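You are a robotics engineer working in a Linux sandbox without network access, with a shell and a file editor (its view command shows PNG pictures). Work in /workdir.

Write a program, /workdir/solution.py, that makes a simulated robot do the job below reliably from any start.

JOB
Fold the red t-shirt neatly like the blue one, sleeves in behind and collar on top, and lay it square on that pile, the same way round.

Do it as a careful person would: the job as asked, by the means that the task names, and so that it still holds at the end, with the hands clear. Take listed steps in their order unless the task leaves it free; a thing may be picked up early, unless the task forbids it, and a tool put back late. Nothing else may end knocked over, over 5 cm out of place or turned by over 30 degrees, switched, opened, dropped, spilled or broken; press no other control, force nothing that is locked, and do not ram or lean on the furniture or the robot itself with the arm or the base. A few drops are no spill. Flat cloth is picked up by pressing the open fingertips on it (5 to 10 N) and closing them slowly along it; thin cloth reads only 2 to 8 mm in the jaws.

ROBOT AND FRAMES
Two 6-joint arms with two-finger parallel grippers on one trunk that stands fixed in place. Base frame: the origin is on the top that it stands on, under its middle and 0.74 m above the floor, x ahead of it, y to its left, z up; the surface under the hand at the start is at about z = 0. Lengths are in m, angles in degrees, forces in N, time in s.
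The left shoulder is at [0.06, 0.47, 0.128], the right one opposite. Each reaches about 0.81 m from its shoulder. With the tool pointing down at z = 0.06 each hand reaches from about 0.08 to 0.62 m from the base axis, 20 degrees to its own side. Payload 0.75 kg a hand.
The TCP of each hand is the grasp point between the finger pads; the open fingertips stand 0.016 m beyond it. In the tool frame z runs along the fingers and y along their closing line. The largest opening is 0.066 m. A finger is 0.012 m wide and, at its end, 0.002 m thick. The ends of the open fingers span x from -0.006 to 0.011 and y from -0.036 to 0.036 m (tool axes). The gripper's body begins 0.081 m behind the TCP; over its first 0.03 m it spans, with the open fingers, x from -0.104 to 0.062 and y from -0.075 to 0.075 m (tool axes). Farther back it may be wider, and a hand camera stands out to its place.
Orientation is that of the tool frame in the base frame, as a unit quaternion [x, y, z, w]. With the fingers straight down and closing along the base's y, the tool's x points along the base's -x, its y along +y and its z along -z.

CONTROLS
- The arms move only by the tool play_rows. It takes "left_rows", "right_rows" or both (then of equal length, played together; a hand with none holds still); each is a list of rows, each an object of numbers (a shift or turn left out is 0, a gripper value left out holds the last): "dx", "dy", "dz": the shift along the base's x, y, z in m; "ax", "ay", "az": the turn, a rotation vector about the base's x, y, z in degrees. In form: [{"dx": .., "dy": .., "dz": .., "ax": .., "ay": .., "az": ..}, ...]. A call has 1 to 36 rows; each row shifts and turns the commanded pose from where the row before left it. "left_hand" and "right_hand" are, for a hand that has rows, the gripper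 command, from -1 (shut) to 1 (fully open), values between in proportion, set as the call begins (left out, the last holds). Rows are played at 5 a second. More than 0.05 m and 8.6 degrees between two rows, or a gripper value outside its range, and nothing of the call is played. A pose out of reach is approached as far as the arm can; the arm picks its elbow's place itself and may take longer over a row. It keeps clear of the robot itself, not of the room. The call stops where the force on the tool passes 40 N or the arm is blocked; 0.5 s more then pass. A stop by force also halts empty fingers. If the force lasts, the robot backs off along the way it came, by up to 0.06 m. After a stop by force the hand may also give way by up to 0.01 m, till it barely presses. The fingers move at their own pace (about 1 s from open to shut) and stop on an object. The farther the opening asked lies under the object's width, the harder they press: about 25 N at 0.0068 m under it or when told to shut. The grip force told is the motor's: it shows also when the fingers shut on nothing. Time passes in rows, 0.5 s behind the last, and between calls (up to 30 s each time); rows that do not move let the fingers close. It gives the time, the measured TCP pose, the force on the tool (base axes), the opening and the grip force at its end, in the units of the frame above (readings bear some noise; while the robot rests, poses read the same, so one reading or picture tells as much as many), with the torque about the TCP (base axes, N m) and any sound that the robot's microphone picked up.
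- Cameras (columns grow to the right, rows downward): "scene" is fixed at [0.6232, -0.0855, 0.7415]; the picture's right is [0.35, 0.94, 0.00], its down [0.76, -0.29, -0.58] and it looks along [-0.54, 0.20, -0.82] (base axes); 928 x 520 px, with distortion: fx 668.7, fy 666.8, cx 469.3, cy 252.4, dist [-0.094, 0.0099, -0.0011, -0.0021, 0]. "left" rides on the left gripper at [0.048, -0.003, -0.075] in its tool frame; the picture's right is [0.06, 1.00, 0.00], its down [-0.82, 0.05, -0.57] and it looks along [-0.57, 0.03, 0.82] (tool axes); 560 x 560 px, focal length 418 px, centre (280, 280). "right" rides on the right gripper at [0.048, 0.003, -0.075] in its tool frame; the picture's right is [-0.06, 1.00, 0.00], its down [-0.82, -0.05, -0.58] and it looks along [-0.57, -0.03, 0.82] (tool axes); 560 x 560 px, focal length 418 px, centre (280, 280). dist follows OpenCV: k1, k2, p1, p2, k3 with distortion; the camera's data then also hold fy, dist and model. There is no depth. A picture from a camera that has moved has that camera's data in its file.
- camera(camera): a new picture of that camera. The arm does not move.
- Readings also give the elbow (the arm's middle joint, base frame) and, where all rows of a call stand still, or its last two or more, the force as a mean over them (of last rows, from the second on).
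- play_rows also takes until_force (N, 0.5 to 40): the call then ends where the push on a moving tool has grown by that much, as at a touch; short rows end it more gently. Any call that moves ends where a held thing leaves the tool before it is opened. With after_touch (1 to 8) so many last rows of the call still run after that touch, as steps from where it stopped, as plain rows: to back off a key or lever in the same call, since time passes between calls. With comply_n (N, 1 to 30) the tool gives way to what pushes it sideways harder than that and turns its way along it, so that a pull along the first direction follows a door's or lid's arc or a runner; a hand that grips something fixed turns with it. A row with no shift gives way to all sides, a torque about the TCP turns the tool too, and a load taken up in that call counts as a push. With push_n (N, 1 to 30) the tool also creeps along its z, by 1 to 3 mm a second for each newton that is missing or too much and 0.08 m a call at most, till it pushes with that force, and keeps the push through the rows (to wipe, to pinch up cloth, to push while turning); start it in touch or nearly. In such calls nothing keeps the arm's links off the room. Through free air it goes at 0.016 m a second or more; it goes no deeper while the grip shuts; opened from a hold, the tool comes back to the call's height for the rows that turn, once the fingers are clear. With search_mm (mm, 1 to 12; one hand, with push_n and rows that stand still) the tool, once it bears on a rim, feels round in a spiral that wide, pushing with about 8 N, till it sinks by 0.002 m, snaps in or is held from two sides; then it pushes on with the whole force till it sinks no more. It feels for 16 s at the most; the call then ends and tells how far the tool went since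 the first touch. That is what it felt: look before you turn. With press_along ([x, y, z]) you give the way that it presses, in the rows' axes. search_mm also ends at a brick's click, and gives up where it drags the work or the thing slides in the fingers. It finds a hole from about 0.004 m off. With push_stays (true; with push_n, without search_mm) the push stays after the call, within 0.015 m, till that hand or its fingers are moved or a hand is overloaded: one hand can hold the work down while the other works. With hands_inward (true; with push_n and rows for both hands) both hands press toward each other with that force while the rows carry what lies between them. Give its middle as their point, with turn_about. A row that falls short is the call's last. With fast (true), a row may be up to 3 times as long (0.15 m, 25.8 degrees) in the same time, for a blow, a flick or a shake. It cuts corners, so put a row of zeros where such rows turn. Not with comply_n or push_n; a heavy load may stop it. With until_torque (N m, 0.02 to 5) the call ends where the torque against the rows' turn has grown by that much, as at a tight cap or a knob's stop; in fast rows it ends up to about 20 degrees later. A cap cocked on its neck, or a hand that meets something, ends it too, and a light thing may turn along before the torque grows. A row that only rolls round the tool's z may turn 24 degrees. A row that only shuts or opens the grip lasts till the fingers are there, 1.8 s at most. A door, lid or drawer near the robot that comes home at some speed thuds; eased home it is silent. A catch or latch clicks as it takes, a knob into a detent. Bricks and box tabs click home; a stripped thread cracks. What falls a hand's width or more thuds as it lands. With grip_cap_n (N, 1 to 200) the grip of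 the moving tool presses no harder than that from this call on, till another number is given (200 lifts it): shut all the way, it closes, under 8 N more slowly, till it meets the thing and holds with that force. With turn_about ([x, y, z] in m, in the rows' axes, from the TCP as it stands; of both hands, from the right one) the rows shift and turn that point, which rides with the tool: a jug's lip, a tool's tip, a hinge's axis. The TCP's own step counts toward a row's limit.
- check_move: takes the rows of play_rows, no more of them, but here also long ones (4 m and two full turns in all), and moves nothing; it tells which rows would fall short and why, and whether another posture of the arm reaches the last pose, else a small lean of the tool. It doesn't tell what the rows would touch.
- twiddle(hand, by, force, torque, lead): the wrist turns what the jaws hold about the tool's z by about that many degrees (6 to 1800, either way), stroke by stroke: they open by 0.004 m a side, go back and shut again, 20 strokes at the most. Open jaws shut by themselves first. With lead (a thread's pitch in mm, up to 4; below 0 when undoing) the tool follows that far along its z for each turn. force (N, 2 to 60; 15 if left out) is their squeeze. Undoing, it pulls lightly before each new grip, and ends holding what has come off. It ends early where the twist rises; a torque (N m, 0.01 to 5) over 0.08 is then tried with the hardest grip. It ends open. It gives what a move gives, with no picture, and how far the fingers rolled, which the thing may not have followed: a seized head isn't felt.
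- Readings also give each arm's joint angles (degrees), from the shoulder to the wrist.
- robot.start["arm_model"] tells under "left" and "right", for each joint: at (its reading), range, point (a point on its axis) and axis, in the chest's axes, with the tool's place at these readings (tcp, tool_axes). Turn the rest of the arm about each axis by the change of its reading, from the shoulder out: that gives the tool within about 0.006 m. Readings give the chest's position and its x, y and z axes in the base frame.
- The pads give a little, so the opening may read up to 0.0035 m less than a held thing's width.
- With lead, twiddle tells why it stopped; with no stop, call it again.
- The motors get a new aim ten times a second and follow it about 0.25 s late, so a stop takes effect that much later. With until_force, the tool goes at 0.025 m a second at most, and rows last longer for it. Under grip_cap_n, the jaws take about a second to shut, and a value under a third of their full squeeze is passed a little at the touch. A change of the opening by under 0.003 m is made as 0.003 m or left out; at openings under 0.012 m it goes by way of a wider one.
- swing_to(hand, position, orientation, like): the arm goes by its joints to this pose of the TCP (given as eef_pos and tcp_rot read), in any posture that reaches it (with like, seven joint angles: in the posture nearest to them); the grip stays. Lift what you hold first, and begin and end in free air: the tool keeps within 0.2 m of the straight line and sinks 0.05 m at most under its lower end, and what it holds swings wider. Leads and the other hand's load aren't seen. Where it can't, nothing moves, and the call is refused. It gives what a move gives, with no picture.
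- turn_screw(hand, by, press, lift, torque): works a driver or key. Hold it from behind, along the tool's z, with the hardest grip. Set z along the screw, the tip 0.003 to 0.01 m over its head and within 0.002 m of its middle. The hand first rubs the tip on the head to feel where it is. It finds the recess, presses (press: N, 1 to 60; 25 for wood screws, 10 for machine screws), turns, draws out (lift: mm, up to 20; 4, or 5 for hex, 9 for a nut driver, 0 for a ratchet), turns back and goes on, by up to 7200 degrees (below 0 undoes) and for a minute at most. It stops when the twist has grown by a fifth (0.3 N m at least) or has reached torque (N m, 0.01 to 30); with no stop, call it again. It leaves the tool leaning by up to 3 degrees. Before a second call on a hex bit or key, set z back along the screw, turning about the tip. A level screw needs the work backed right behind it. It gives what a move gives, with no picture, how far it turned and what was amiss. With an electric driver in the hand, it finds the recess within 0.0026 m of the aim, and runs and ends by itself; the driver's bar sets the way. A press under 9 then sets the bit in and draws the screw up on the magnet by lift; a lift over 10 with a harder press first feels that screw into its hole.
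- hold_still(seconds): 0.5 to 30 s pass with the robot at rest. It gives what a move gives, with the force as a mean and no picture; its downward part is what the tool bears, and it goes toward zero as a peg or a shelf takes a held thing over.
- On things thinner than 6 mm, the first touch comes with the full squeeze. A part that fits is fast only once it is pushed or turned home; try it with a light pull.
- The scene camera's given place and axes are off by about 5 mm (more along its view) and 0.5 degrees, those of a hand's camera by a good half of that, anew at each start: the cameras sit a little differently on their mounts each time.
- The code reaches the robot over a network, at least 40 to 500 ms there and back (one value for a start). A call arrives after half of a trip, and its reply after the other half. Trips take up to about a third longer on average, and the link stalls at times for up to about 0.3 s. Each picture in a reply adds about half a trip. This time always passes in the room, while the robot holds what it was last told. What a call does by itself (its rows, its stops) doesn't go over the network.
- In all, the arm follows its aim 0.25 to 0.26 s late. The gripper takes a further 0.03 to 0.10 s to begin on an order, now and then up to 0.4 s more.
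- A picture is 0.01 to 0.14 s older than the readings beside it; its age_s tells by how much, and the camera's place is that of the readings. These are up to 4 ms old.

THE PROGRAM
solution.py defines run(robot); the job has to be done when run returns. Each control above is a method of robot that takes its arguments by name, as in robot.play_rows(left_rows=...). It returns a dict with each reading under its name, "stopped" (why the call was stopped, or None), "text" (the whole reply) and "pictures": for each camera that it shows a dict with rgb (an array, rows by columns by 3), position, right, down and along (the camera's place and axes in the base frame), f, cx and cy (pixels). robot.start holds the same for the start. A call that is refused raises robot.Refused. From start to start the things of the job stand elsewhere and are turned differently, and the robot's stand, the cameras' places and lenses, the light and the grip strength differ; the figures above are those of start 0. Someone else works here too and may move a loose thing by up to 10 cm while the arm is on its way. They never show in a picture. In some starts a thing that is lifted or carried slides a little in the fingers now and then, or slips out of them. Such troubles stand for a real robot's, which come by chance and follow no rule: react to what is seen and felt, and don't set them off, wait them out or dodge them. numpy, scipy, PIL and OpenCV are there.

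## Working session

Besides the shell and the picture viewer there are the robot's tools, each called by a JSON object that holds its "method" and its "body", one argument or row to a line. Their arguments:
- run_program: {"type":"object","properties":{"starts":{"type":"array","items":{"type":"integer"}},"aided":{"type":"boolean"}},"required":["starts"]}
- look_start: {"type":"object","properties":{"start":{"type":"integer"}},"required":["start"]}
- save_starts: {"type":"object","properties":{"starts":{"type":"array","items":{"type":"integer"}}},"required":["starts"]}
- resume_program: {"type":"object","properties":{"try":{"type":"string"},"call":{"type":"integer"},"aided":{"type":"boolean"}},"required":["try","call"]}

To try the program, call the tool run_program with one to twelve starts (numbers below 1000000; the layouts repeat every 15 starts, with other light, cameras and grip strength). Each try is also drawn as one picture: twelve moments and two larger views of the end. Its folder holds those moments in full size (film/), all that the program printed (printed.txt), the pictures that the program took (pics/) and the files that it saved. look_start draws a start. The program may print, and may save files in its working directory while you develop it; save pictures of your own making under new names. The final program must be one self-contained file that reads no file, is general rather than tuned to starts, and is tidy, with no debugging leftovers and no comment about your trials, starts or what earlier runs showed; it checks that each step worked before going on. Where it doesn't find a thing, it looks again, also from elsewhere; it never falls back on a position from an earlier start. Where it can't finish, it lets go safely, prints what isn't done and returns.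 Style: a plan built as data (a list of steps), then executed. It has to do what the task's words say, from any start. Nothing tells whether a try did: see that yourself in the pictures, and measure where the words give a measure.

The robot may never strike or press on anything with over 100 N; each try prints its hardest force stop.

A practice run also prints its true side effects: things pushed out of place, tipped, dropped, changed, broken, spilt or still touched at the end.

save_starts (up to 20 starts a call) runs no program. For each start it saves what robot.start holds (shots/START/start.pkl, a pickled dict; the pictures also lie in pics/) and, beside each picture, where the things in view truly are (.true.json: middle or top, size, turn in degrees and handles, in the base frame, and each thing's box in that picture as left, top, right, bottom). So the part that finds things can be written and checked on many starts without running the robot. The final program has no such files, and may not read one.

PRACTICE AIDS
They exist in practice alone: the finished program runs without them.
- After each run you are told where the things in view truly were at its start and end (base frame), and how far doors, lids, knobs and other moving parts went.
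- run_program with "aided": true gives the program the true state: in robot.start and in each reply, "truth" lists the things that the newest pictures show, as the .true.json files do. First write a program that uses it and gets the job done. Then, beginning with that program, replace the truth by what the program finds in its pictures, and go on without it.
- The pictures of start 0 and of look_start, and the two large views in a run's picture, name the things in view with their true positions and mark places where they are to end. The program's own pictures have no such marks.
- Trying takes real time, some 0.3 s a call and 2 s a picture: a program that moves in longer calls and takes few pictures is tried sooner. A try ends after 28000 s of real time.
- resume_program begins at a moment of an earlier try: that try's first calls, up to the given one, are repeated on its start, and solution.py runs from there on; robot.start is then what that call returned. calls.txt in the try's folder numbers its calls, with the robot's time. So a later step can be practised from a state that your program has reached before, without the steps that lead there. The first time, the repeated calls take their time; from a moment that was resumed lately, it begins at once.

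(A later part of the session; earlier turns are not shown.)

View /workdir/pics/m.png

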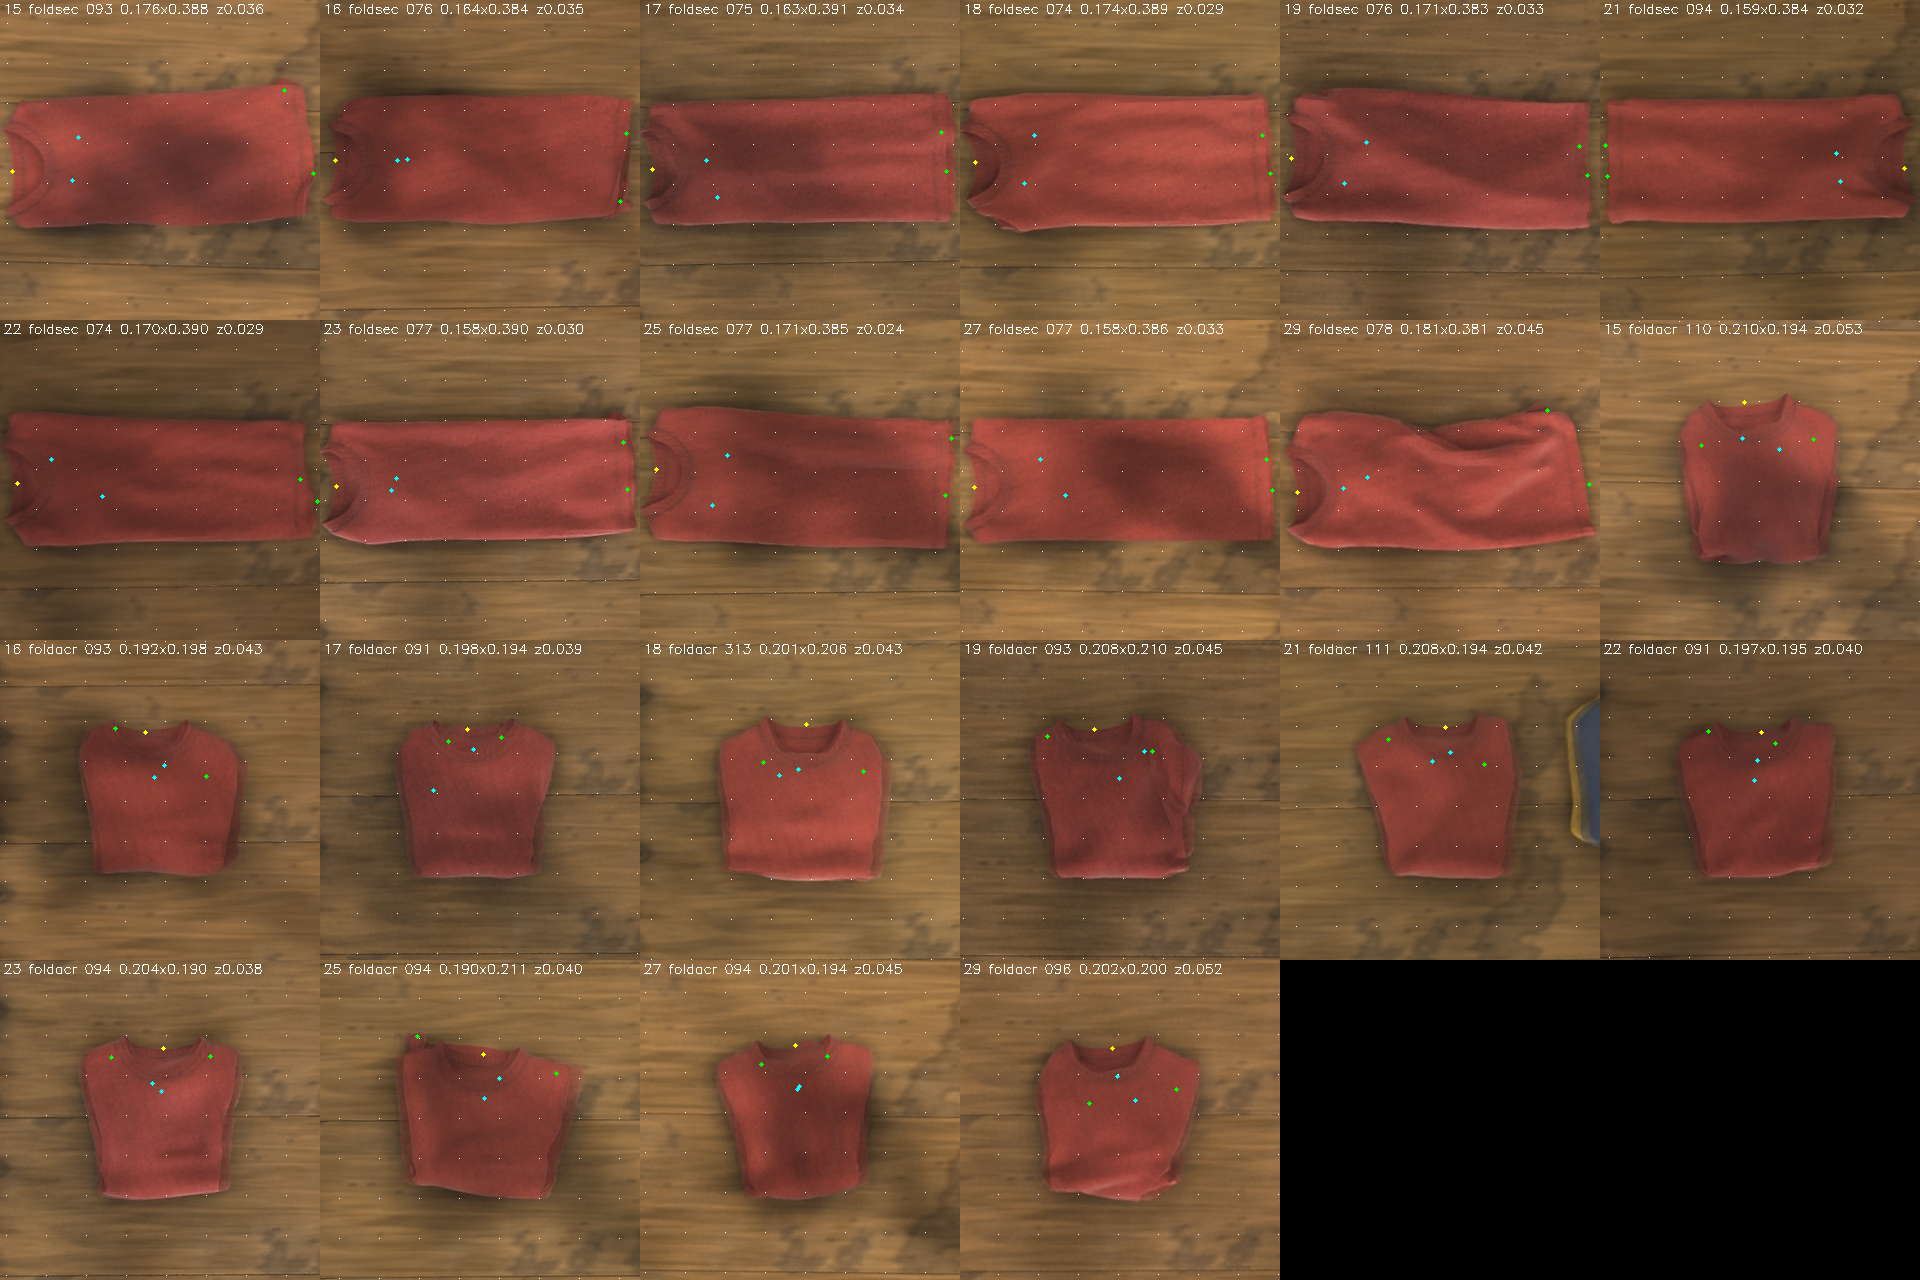

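```bash
cd /workdir; grep -n -A16 "def cross_hang" runs/007_start12/solution.py | cut -c1-240; grep -A3 "^TABLE_OF" runs/007_start12/solution.py | cut -c1-400; cd dev; python3 top.py 6 320 0.2 7:0,10,12,14,4,6:crosshang 11:17,21,23,25,27,16:~scene_foldacross@0 11:17,22,27:~scene_layonpile@0 11:17,22,27:~right_returnpile@-1
```

```text
774:def cross_hang(self):
775-    middle, up, length, width = self.shirt.box(self.up)
776-    collar, clarity = self.shirt.collar(up, middle)
777-    note('strip', middle, up, length, width, 'collar off', (collar - middle) @ turned(up, 90), clarity)
778-    c = middle + up * (length / 2 - VAR.get('F', .2)); v = turned(up, 90); v = v * np.sign(v[0]); i = VAR['inset']
779-    far, near = self.shirt.rim_from(c, v) - v * i, self.shirt.rim_from(c, -v) + v * i
780-    spin = wrap(-heading(up)); y = self.bench[1] * .6
781-    spots = dict(zip(HANDS if spin > 0 else HANDS[::-1], (far, near)))
782-    g = choose_grasps(spots, [station((.5, y), .23, spin)], 0); w = np.mean([np.linalg.norm(p[4:]) for p in g.values()]) + VAR.get('more', 0)
783-    lift = [station(c, .23, inward=w), station((.38, y / 2), .235, spin / 2, inward=w), station((.5, y), .23, spin, inward=w)]
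784-    lay = [station((.48, y), .195, spin, inward=w), station((.35, y), .075, spin, 20 * X, inward=w), station((.29, y), .03, spin, 20 * X, inward=w)]
785-    self.carry(spots, [lift, lay], -X, opening=VAR['op'], push=8, step=.035, release=.025); self.up = X
786-    self.look(np.array([.38, y]))
787-def tow(self, grasp, opening, legs, ahead):
788-    R = 'right'
789-    self.take({R: grasp}, opening, 8)
790-    for leg in legs:
TABLE_OF_VARS = {
 0: dict(inset=.03, op=.045, T='S', z=.1), 12: dict(inset=.04, op=.045, T='S', z=.14), 4: dict(inset=.03, op=.066, T='S', z=.12, slide=(0, .25)),
 10: dict(inset=.04, op=.066, T='A', z=.12), 6: dict(inset=.02, op=.066, T='P'), 3: dict(inset=.03, op=.055, more=15, T='P', x=.06),
 9: dict(inset=.02, op=.055, more=15, T='C', z=.1, slide=(.21, .18)), 11: dict(inset=.03, op=.055, T='S', z=.12, top=.06, deep=.045),
```

View /workdir/pics/m.png

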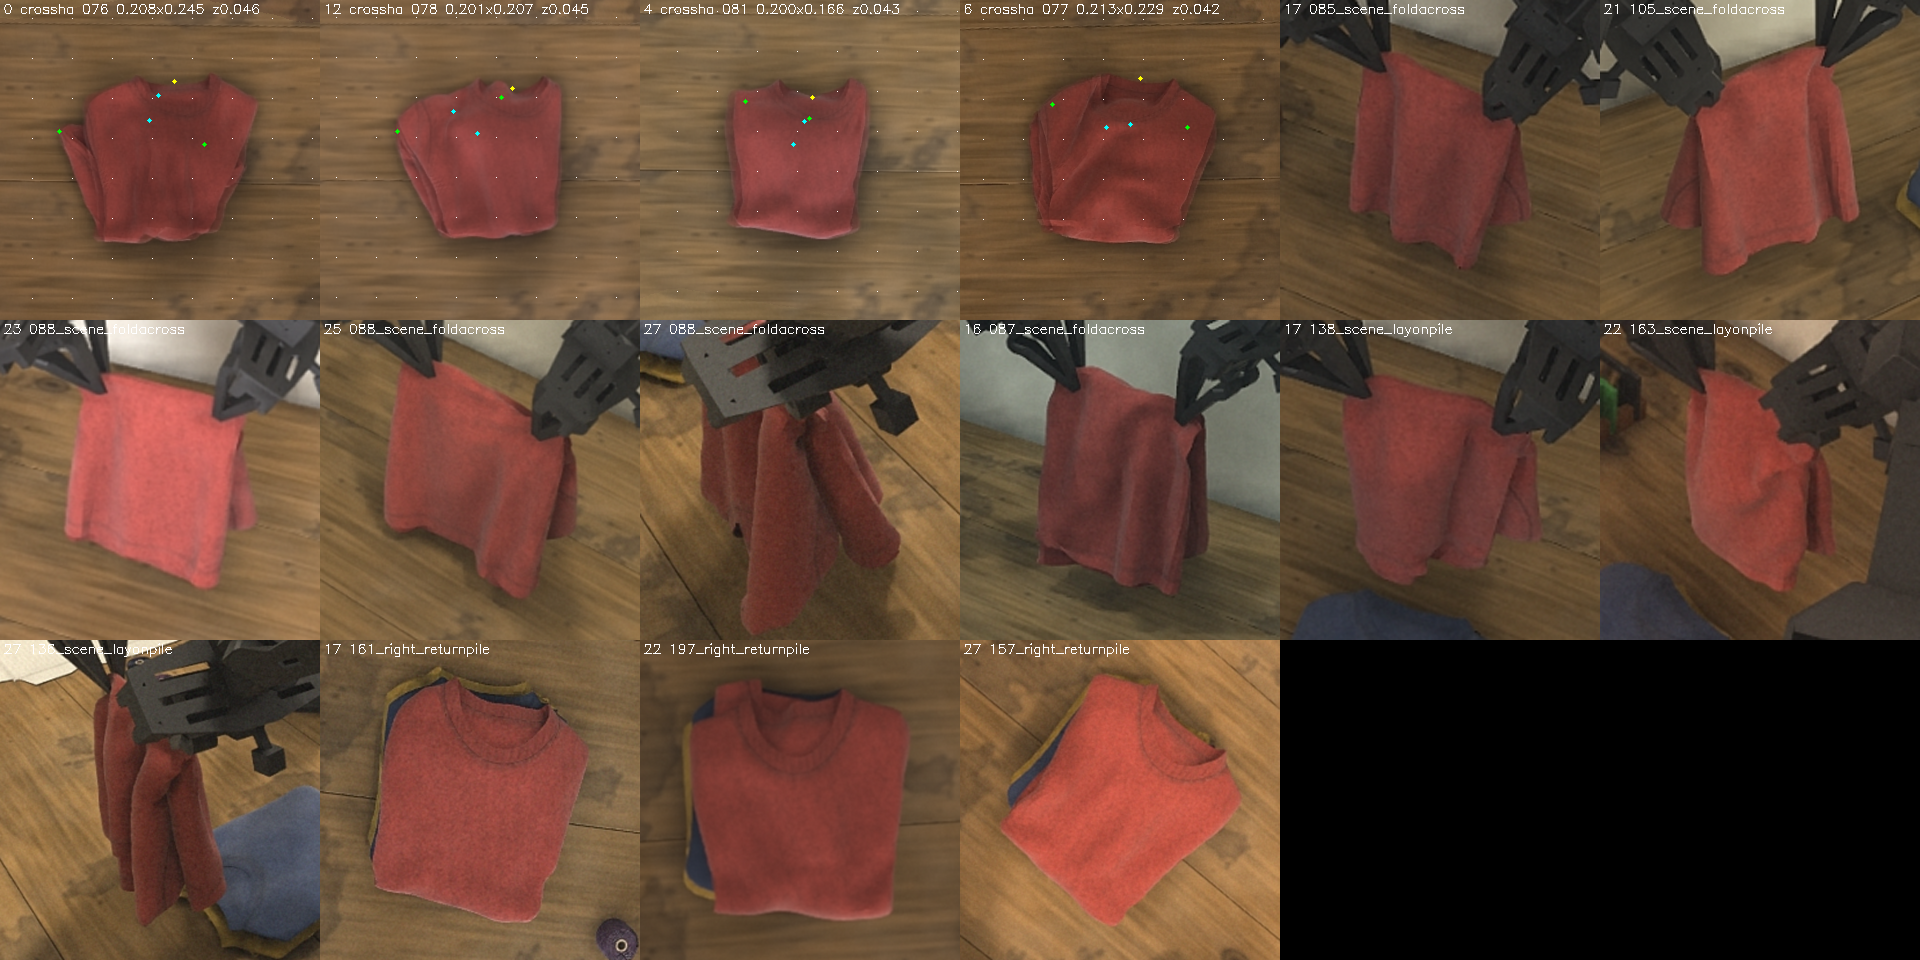

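```bash
cd /workdir; cp -r src src_v1; grep -B6 -A8 -m1 "SETBACK" runs/011_start18/log.txt | grep -v truth| cut -c1-330; cd dev; python3 top.py 8 240 0.3 11:16,25:spread@1_13 11:21:spread@1_7 11:26:layflat@0_2
```

```text
[785] foldacross #82 t140 l [ 0.23  -0.108  0.009] [-3 31 -3] e [ 0 -1  0] F [-2  1  9] w59.5 r [ 0.333 -0.102  0.006] [182 -30  -1] e [0 0 0] F [ 0  0 10] w60.0 
[896] foldacross #83 t146 l [ 0.231 -0.108  0.009] [-3 31 -3] e [1 0 0] F [0 0 9] w6.5 r [ 0.334 -0.102  0.006] [182 -30   0] e [ 1  0 -1] F [ 5  3 10] w8.3 
[972] foldacross #84 t152 l [ 0.466 -0.034  0.205] [-94   7 -41] e [ -4  -1 -17] F [-7  6 -3] w6.5 r [ 0.468 -0.131  0.205] [91 -2 29] e [ -1   5 -17] F [7 6 2] w6.7 
[1002] foldacross #86 t155 l [ 0.273 -0.034  0.022] [-96  18 -34] e [1 0 7] F [ 2 -6  1] w6.5 r [ 0.27  -0.137  0.032] [75 22 34] e [-3 -1 17] F [2 3 0] w6.5 
[1047] foldacross #88 t161 l [ 0.271 -0.03   0.018] [-96  18 -34] e [-2  3 -4] F [ 0 -2  0] w25.5 r [ 0.269 -0.139  0.03 ] [75 22 34] e [-1 -2 -2] F [1 1 0] w24.5 
[1056] foldacross #89 t162 l [ 0.246 -0.029  0.024] [-95  18 -33] e [ 25   1 -74] F [ 2 -4 -2] w25.5 r [ 0.267 -0.141  0.028] [75 22 34] e [ 48  -2 -82] F [ 1  3 -1] w24.5  right hand out of reach, approached as far as the arm can: row 1 (row 1: the arm can't take that pose from this posture; short by 0.028 m and 0.0 degrees)
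[1056] foldacross SETBACK a hand did not get where it was sent 
[1066] foldacross #90 t163 l [ 0.245 -0.029  0.023] [-95  18 -33] e [-1  1  0] F [ 0 -5 -2] w65.5 r [ 0.268 -0.141  0.028] [74 22 34] e [0 0 0] F [ 2  3 -1] w66.0 
[1070] foldacross #91 t164 l [ 0.244 -0.026  0.061] [-96  18 -32] e [ -1   2 -89] F [ 1  0 -3] w65.5 r [ 0.266 -0.141  0.027] [74 21 33] e [  -1    0 -123] F [ 2  3 -1] w66.0  right hand out of reach, approached as far as the arm can: row 1 (row 1: the arm can't take that pose from this posture; short by 0.039 m and 0.0 degrees)
[1070] clearbench begin
[1070] spread begin
[1074] spread #92 t165 l [ 0.245 -0.027  0.103] [-96  17 -32] e [  40 -115 -363] F [ 0  1 -2] w65.5 r [ 0.266 -0.141  0.028] [74 22 34] e [  -4  -22 -438] F [ 2  3 -2] w66.0  right hand out of reach, approached as far as the arm can: row 1 (row 1: the arm can't take that pose from this posture; short by 0.057 m and 0.0 degrees)
[1074] spread SETBACK a hand did not get where it was sent 
[1075] spread #93 t166 l [ 0.245 -0.027  0.103] [-96  17 -32] e [0 0 0] F [ 0  0 -3] w65.5 r [ 0.266 -0.141  0.028] [74 21 34] e [0 0 0] F [ 2  4 -4] w66.0 
[1079] spread #94 t166 l [ 0.245 -0.027  0.12 ] [-96  17 -32] e [  0  -1 -30] F [ 1  0 -2] w65.5 r [ 0.266 -0.141  0.03 ] [74 21 34] e [   0    0 -120] F [ 0  4 -1] w66.0  right hand out of reach, approached as far as the arm can: row 1 (row 1: the arm can't take that pose from this posture; short by 0.041 m and 0.0 degrees)
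```

View /workdir/pics/m.png

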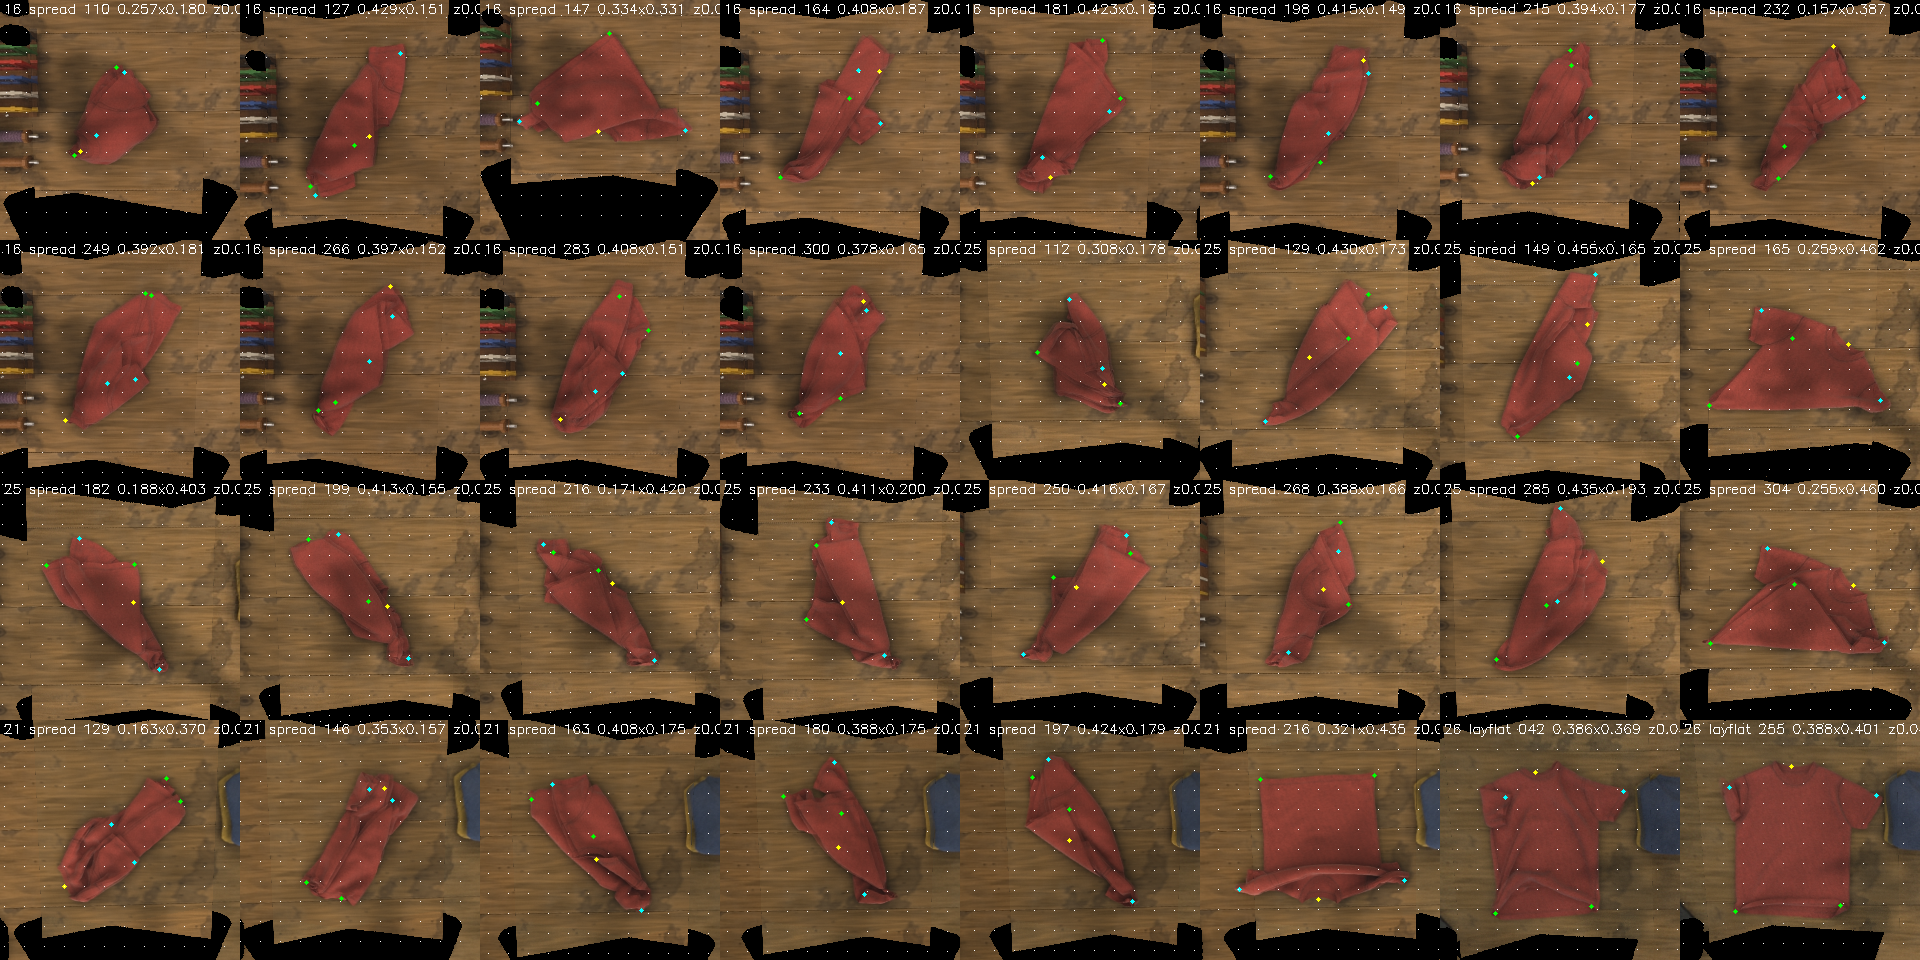

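```bash
cd /workdir; cat src/a_geometry.py src/b_vision.py src/c_shape.py
```

```text
"""Spreads the red t-shirt, folds it like the blue one and lays it on that pile."""
import collections
import contextlib
import itertools

import cv2
import numpy as np
from scipy.optimize import least_squares
from scipy.spatial.transform import Rotation


class Trouble(Exception):
    """A step did not have the result that it should have."""


class Missed(Trouble):
    """A step broke off without harm and can simply be begun again."""


def expect(condition, complaint, kind=Trouble):
    if not condition:
        raise kind(complaint)


# ---------------------------------------------------------------- plane geometry

X, Y = np.eye(2)


def unit(v):
    return np.asarray(v, float) / (np.linalg.norm(v) + 1e-12)


def heading(v):
    return np.degrees(np.arctan2(v[1], v[0]))


def way(angle):
    return np.array([np.cos(np.radians(angle)), np.sin(np.radians(angle))])


def turned(v, angle):
    return np.asarray(v, float) @ np.array([way(angle), way(angle + 90)])


def wrap(angle, period=360):
    return (angle + period / 2) % period - period / 2


# ---------------------------------------------------------------- the arms
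# A pose is [x, y, z, yaw, lean x, lean y] of the fingertips. At yaw 0 the jaws close
# along y; the lean, in degrees from straight down, is the way that the fingers point.

HANDS = ("left", "right")
SIDE = {"left": 1, "right": -1}
SHOULDER = {hand: np.array([0.06, 0.47 * SIDE[hand], 0.128]) for hand in HANDS}
UPPER_ARM, FOREARM, WIDE_OPEN, TRUNK_RADIUS = 0.306, 0.3, 0.066, 0.04
WRIST, TCP, FINGERTIP = np.array([(0, 0, -0.2), (0, 0, 0), (0.002, 0, 0.016)])  # in the tool frame
DOWN = Rotation.from_quat([0, 1, 0, 0])
GRIPPER_BALLS = np.array([
    (0, 0, -0.02, 0.015), (0, 0, -0.055, 0.028), (0, 0.055, -0.09, 0.028), (0, -0.055, -0.09, 0.028),
    (0, 0, -0.1, 0.038), (-0.078, 0, -0.1, 0.034), (0.048, 0, -0.085, 0.018),
    (0, 0, -0.15, 0.038), (0, 0, -0.2, 0.042)])


def leaning(lean):
    return Rotation.from_rotvec([lean[1], -lean[0], 0], degrees=True)


def attitude(pose):
    return leaning(pose[4:]) * Rotation.from_euler("z", pose[3], degrees=True) * DOWN


def on_tool(pose, points):
    return pose[:3] + attitude(pose).apply(points - FINGERTIP)


def as_pose(hand, tcp, rotation):
    along = rotation.apply([0, 0, 1])
    lean = unit(along[:2]) * np.degrees(np.arccos(np.clip(-along[2], -1, 1)))
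    yaw = heading((leaning(lean).inv() * rotation).apply([-1, 0, 0]))
    out = heading(tcp + rotation.apply(WRIST) - SHOULDER[hand])
    return np.r_[tcp + rotation.apply(FINGERTIP), out + wrap(yaw - out), lean]


def shifted(pose, across=(0, 0), up=0.0):
    return pose + np.r_[across, up, 0, 0, 0]


def posture(hand, pose):
    """Wrist and elbow as seen from the shoulder, and the wrist's pitch and roll."""
    wrist = on_tool(pose, WRIST) - SHOULDER[hand]
    out = heading(wrist)
    span = np.clip(np.linalg.norm(wrist), 0.05, UPPER_ARM + FOREARM - 1e-6)
    slope = np.arctan2(np.hypot(*wrist[:2]), wrist[2])
    slope += np.arccos((FOREARM ** 2 + span ** 2 - UPPER_ARM ** 2) / (2 * FOREARM * span))
    forearm = Rotation.from_euler("ZY", [np.radians(out), slope])
    _, pitch, roll = (forearm.inv() * attitude(pose)).as_euler("ZYZ", degrees=True)
    roll = out - pose[3] + wrap(roll - out + pose[3])
    return wrist, wrist - forearm.apply([0, 0, FOREARM]), pitch, roll


def strain(hand, pose):
    """1 where the pose lies too far out for the arm, -1 where too near, else 0."""
    wrist, _, pitch, _ = posture(hand, pose)
    if np.linalg.norm(wrist) > 0.586 or pitch > 118:
        return 1
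    return -1 if np.hypot(*wrist[:2]) < (0.23 if wrist[2] < 0.25 else 0.1) else 0


def meets_trunk(pose):
    centres = on_tool(pose, GRIPPER_BALLS[:, :3])
    return (np.hypot(*centres[:, :2].T) - GRIPPER_BALLS[:, 3]).min() < TRUNK_RADIUS


def within_reach(hand, pose):
    """The pose, leant and rolled as little as the arm needs to get there."""
    pose = np.array(pose, float)
    out = unit(pose[:2] - SHOULDER[hand][:2])
    for _ in range(90):
        need = strain(hand, pose) * out - meets_trunk(pose) * X
        if not need.any():
            break
        pose[4:] += need
    roll = posture(hand, pose)[3]
    pose[3] += roll - np.clip(roll, -165, 165)
    return pose


def arm_balls(hand, pose):
    """Centres and radii of balls that cover the gripper and the forearm."""
    wrist, elbow, _, _ = posture(hand, pose)
    forearm = SHOULDER[hand] + np.linspace(wrist, elbow, 7)[1:]
    centres = np.vstack([on_tool(pose, GRIPPER_BALLS[:, :3]), forearm])
    return centres, np.r_[GRIPPER_BALLS[:, 3], [0.04] * len(forearm)]


def gap_between(poses):
    (a, ra), (b, rb) = (arm_balls(hand, poses[hand]) for hand in HANDS)
    return (np.linalg.norm(a[:, None] - b, axis=2) - ra[:, None] - rb).min()
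# ---------------------------------------------------------------- pictures

class Grid:
    """A level raster in the base frame: rows run along x, columns along y."""

    def __init__(self, low, high, cell):
        self.low, self.cell = np.array(low, float), cell
        self.shape = tuple(np.round((np.array(high) - self.low) / cell).astype(int))
        self.xy = self.low + cell * np.moveaxis(np.indices(self.shape), 0, -1)

    def place(self, index):
        return self.low + self.cell * np.asarray(index)

    def sample(self, image, xy):
        index = np.round((np.asarray(xy) - self.low) / self.cell).astype(int)
        index = np.clip(index, 0, np.array(self.shape) - 1)
        return image[index[..., 0], index[..., 1]]


TABLE = Grid((0.0, -0.85), (0.75, 0.85), 0.002)


def blur(image, sigma):
    return cv2.GaussianBlur(np.asarray(image, np.float32), (0, 0), sigma)


def morph(mask, operation, radius):
    disc = cv2.getStructuringElement(cv2.MORPH_ELLIPSE, (2 * radius + 1,) * 2)
    return cv2.morphologyEx(mask.astype(np.uint8), operation, disc) > 0


def blur_within(image, mask, sigma):
    return blur(image * mask, sigma) / (blur(mask, sigma) + 1e-6)


def finger_zone(shape, opening):
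    """The part of a hand camera's picture in which its own fingers can show."""
    zone = np.zeros(shape, np.uint8)
    rim = np.array([(-600, 330), (160, 125), (195, 240), (85, 560), (-600, 560)], float)
    rim[:, 0] += (WIDE_OPEN - opening) / 2 * np.array([0, 4300, 4500, 11000, 0])
    for outline in (rim, rim * (-1, 1) + (560, 0)):
        cv2.fillPoly(zone, [np.round(outline * shape[0] / 560).astype(np.int32)], 1)
    return zone > 0


class View:
    """A picture, its colour classes and its camera, whose pose can be corrected."""

    def __init__(self, picture, tcp=None, opening=WIDE_OPEN):
        self.rgb = np.asarray(picture["rgb"], np.float32)
        self.position = np.array(picture["position"], float)
        self.axes = np.array([picture[key] for key in ("right", "down", "along")], float)
        self.focal = np.array([picture["f"], picture.get("fy") or picture["f"]])
        self.centre = np.array([picture["cx"], picture["cy"]])
        self.lens = np.array([0] * 5 if picture.get("dist") is None else picture["dist"][:5], float)
        self.fix = np.zeros(6)
        fingers = np.zeros(self.rgb.shape[:2], bool)
        if tcp is None:
            self.pivot, self.doubt = self.position, np.repeat([np.radians(0.3), 0.004], 3)
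        else:
            self.pivot, self.doubt = np.array(tcp, float), np.repeat([np.radians(3), 0.005], 3)
            fingers = finger_zone(fingers.shape, opening)
        self.light = np.log(self.rgb.mean(2) + 4)
        red, green, blue = np.moveaxis(np.log(blur(self.rgb, 1.2) + 4), 2, 0)
        warm, yellow = red - green, green - blue
        brown = ~fingers & (warm > 0.1) & (warm < 0.45) & (yellow > 0.2) & (yellow < 0.7)
        if brown.mean() > 0.02:  # the table top serves as the white balance
            warm, yellow = warm - np.median(warm[brown]) + 0.25, yellow - np.median(yellow[brown]) + 0.39
        red = (warm - yellow > 0.22) & (warm > 0.42) & (yellow < 0.32)
        wood = (abs(warm - 0.25) < 0.13) & (abs(yellow - 0.39) < 0.19)
        blue = (yellow < 0) & (warm + yellow < -0.06)
        self.clear = ~morph(morph(fingers & ~(red | wood | blue), cv2.MORPH_OPEN, 6), cv2.MORPH_DILATE, 6)
        self.red, self.wood, self.blue = (mask & self.clear for mask in (red, wood, blue))

    def camera(self, fix=None):
        fix = self.fix if fix is None else fix
        turn = Rotation.from_rotvec(fix[:3])
        return self.pivot + turn.apply(self.position - self.pivot) + fix[3:], turn.apply(self.axes)

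    def distort(self, p):
        k1, k2, p1, p2, k3 = self.lens
        x, y = p[..., 0], p[..., 1]
        r = np.minimum(x * x + y * y, 2)
        gain = 1 + r * (k1 + r * (k2 + r * k3))
        return np.stack([x * gain + 2 * p1 * x * y + p2 * (r + 2 * x * x),
                         y * gain + 2 * p2 * x * y + p1 * (r + 2 * y * y)], -1)

    def pixels(self, xy, z=0.0):
        position, axes = self.camera()
        seen = (np.asarray(xy) - position[:2]) @ axes[:, :2].T + (z - position[2]) * axes[:, 2]
        flat = np.clip(seen[..., :2] / np.maximum(seen[..., 2:], 1e-6), -3, 3)
        return self.centre + self.focal * (self.distort(flat) if self.lens.any() else flat)

    def ground(self, pixels, z=0.0, fix=None):
        position, axes = self.camera(fix)
        flat = bent = (np.asarray(pixels, float) - self.centre) / self.focal
        for _ in range(5 if self.lens.any() else 0):
            flat = flat + bent - self.distort(flat)
        rays = flat @ axes[:2] + axes[2]
        return position[:2] + rays[..., :2] * (z - position[2]) / np.minimum(rays[..., 2:], -1e-3)

    def aim(self):
        """The place on the table that shows where there is the most room between the fingers."""
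        row = int(0.66 * len(self.clear))
        return self.ground((np.flatnonzero(self.clear[row]).mean(), row))

    def from_above(self, layers, grid=TABLE, z=0.0):
        """The named layers as seen on the level plane at height z."""
        where = self.pixels(grid.xy, z).astype(np.float32)
        images = []
        for layer in (getattr(self, name) for name in layers):
            image = cv2.remap(layer.astype(np.float32), where, None, cv2.INTER_LINEAR)
            images.append(image > 0.5 if layer.dtype == bool else image)
        return images

    def grain(self):
        """The pattern of the bare table top, zero elsewhere."""
        light, wood = self.from_above(("light", "wood"))
        wood = morph(morph(wood, cv2.MORPH_CLOSE, 2), cv2.MORPH_ERODE, 5)
        return np.tanh((blur_within(light, wood, 1.2) - blur_within(light, wood, 6)) / 0.08) * wood


def matches(a, b, search, size):
    """Places that show the same patch of table in two grain pictures."""
    a, b = (np.pad(image, search) for image in (a, b))
    found = []
    for i, j in itertools.product(*(range(search, n - search - size, size // 2) for n in a.shape)):
        patch = a[i:i + size, j:j + size]
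        window = b[i - search:i + size + search, j - search:j + size + search]
        if min(np.count_nonzero(patch), np.count_nonzero(window)) < 0.6 * size ** 2:
            continue
        energy = cv2.matchTemplate(window ** 2, (patch != 0).astype(np.float32), cv2.TM_CCORR)
        own = (patch ** 2).sum()
        score = cv2.matchTemplate(window, patch, cv2.TM_CCORR) / np.sqrt(own * np.maximum(energy, own / 4))
        _, best, _, (c, r) = cv2.minMaxLoc(score)
        if best < 0.5 or not (0 < r < 2 * search and 0 < c < 2 * search):
            continue
        before, after = np.array([score[r - 1, c], score[r, c - 1]]), np.array([score[r + 1, c], score[r, c + 1]])
        sharpness = 2 * best - before - after
        if sharpness.min() > 0.015:
            here = np.array([i, j]) - search + (size - 1) / 2
            found.append((here, here + (r, c) - search + (after - before) / (2 * sharpness)))
    if len(found) < 6:
        return None
    here, there = (TABLE.place(side) for side in zip(*found))
    _, agree = cv2.estimateAffine2D(here, there, ransacReprojThreshold=0.003 + search * 0.0001)
    agree = agree.ravel() > 0
    return (here[agree], there[agree]) if agree.sum() >= 6 else None


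def register(views, chart=None):
    """Corrects the cameras so that their pictures of the table agree with each other and the chart."""
    doubt = np.array([view.doubt for view in views])
    ties = []

    def misfit(x):
        fixes = x.reshape(-1, 6) * doubt
        parts = [x]
        for i, here, j, there in ties:
            gap = views[i].ground(here, fix=fixes[i])
            gap -= views[j].ground(there, fix=fixes[j]) if j < len(views) else there
            parts.append(np.arcsinh(gap.ravel() / 0.001) / 2)
        return np.concatenate(parts)

    for search, size in ((55, 56), (16, 48), (6, 40)):
        grains = [view.grain() for view in views] + ([] if chart is None else [chart])
        ties.clear()
        for i, j in itertools.combinations(range(len(grains)), 2):
            pairs = matches(grains[i], grains[j], search, size)
            if pairs:
                ties.append((i, views[i].pixels(pairs[0]), j, views[j].pixels(pairs[1]) if j < len(views) else pairs[1]))
        if ties:
            first = (np.array([view.fix for view in views]) / doubt).ravel()
            for view, fix in zip(views, least_squares(misfit, first, method="lm").x.reshape(-1, 6) * doubt):
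                view.fix = fix
    return [sum(len(tie[1]) for tie in ties if k in (tie[0], tie[2])) for k in range(len(views))]
Box = collections.namedtuple("Box", "middle up length width")


class Shape:
    """The largest patch of one colour that all the views show on a level plane."""

    def __init__(self, views, colour, z):
        self.views, self.colour, self.z = views, colour, z
        coloured, clear = np.swapaxes([view.from_above((colour, "clear"), z=z) for view in views], 0, 1)
        mask = morph(morph(clear.any(0) & (coloured | ~clear).all(0), cv2.MORPH_CLOSE, 1), cv2.MORPH_OPEN, 1)
        rims = cv2.findContours(mask.astype(np.uint8), cv2.RETR_EXTERNAL, cv2.CHAIN_APPROX_NONE)[0]
        rim = max(rims, key=cv2.contourArea, default=np.zeros((1, 1, 2), np.int32))
        self.mask = cv2.drawContours(np.zeros(TABLE.shape, np.uint8), [rim], 0, 1, cv2.FILLED) > 0
        self.outline = TABLE.place(rim[:, 0, ::-1])
        self.area = self.mask.sum() * TABLE.cell ** 2
        self.middle = TABLE.xy[self.mask].mean(0)
        self.found = self.area > 0.008
        self.unseen = TABLE.xy[morph(self.mask, cv2.MORPH_DILATE, 2) & ~clear.any(0)]
        self.whole = self.found and not len(self.unseen)

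    def has_moved(self, view):
        """Whether a close view shows the patch elsewhere."""
        coloured, wood, clear = view.from_above((self.colour, "wood", "clear"), z=self.z)
        wrong = coloured & ~morph(self.mask, cv2.MORPH_DILATE, 8) | wood & morph(self.mask, cv2.MORPH_ERODE, 8)
        near = clear & (np.linalg.norm(TABLE.xy - view.pivot[:2], axis=2) < 0.09)
        note("moved", (wrong & near).sum() / max(1, near.sum()))
        return (wrong & near).sum() > 0.07 * near.sum()

    def farthest(self, direction):
        return self.outline[np.argmax(self.outline @ direction)]

    def farthest_from(self, point):
        return self.outline[np.argmax(np.linalg.norm(self.outline - point, axis=1))]

    def rim_from(self, start, direction):
        """Where a ray from inside last leaves the shape."""
        ray = start + np.arange(0, 0.5, 0.001)[:, None] * direction
        return ray[max(np.flatnonzero(TABLE.sample(self.mask, ray)), default=0)]

    def edge(self, start, outward, half_length):
        """A straight stretch of the outline: its middle, outward normal and unevenness."""
        across = turned(outward, 90)
        stations = np.linspace(-half_length, half_length, 25)
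        depth = np.array([(self.rim_from(start + across * s, outward) - start) @ outward for s in stations])
        slope = np.median((depth[12:] - depth[:13]) / half_length)
        level = depth - slope * stations
        return start + outward * np.median(level), unit(outward - slope * across), np.ptp(level)

    def inside_tip(self, tip, depth):
        """The point that lies so far inside a tip of the outline."""
        cells = TABLE.xy[self.mask]
        return tip + depth * unit(cells[np.linalg.norm(cells - tip, axis=1) < 0.035].mean(0) - tip)

    def box(self, up):
        local = turned(self.outline, -heading(up))
        return Box(turned((local.min(0) + local.max(0)) / 2, heading(up)), up, *(np.ptp(local, axis=0) + TABLE.cell))

    def tightest_box(self, near):
        boxes = [self.box(turned(near, angle)) for angle in np.arange(-45, 45, 0.5)]
        return min(boxes, key=lambda box: box.length * box.width)

    def collar(self, up, spine):
        """The lowest point of a front neckline's seam on the line up from spine, and how clearly the seam shows."""
        grid = Grid(self.outline.min(0) - 0.01, self.outline.max(0) + 0.01, 0.001)
        allowed = TABLE.sample(self.mask, grid.xy + up * 0.027) & ~TABLE.sample(self.mask, grid.xy + up * 0.07)
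        allowed &= abs((grid.xy - spine) @ turned(up, 90)) < 0.04
        best = (self.middle, 0.0)
        for view in self.views:
            light, cloth = view.from_above(("light", self.colour), grid, self.z)
            cloth = morph(morph(cloth, cv2.MORPH_CLOSE, 3) & TABLE.sample(self.mask, grid.xy), cv2.MORPH_ERODE, 4)
            if not cloth.any():
                continue
            dark = blur_within(light, cloth, 3) - blur_within(light, cloth, 1.2)
            dark = np.tanh(dark / (3 * np.median(abs(dark[cloth])) + 1e-6)).astype(np.float32) * cloth
            for radius, swing in itertools.product((0.046, 0.052, 0.058, 0.064), (-10, 0, 10)):
                arc = (turned(up, swing) - way(heading(up) + swing + np.linspace(-60, 60, 200)).T) * radius
                kernel = np.zeros((141, 141), np.float32)
                np.add.at(kernel, tuple(np.round(70 + arc / grid.cell).astype(int).T), 1 / len(arc))
                score = cv2.filter2D(dark, -1, kernel, borderType=cv2.BORDER_CONSTANT) * allowed
                if score.max() > best[1]:
                    apex = grid.place(np.unravel_index(score.argmax(), score.shape))
                    best = (apex + (turned(up, swing) - up) * radius, score.max())
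        return best
```

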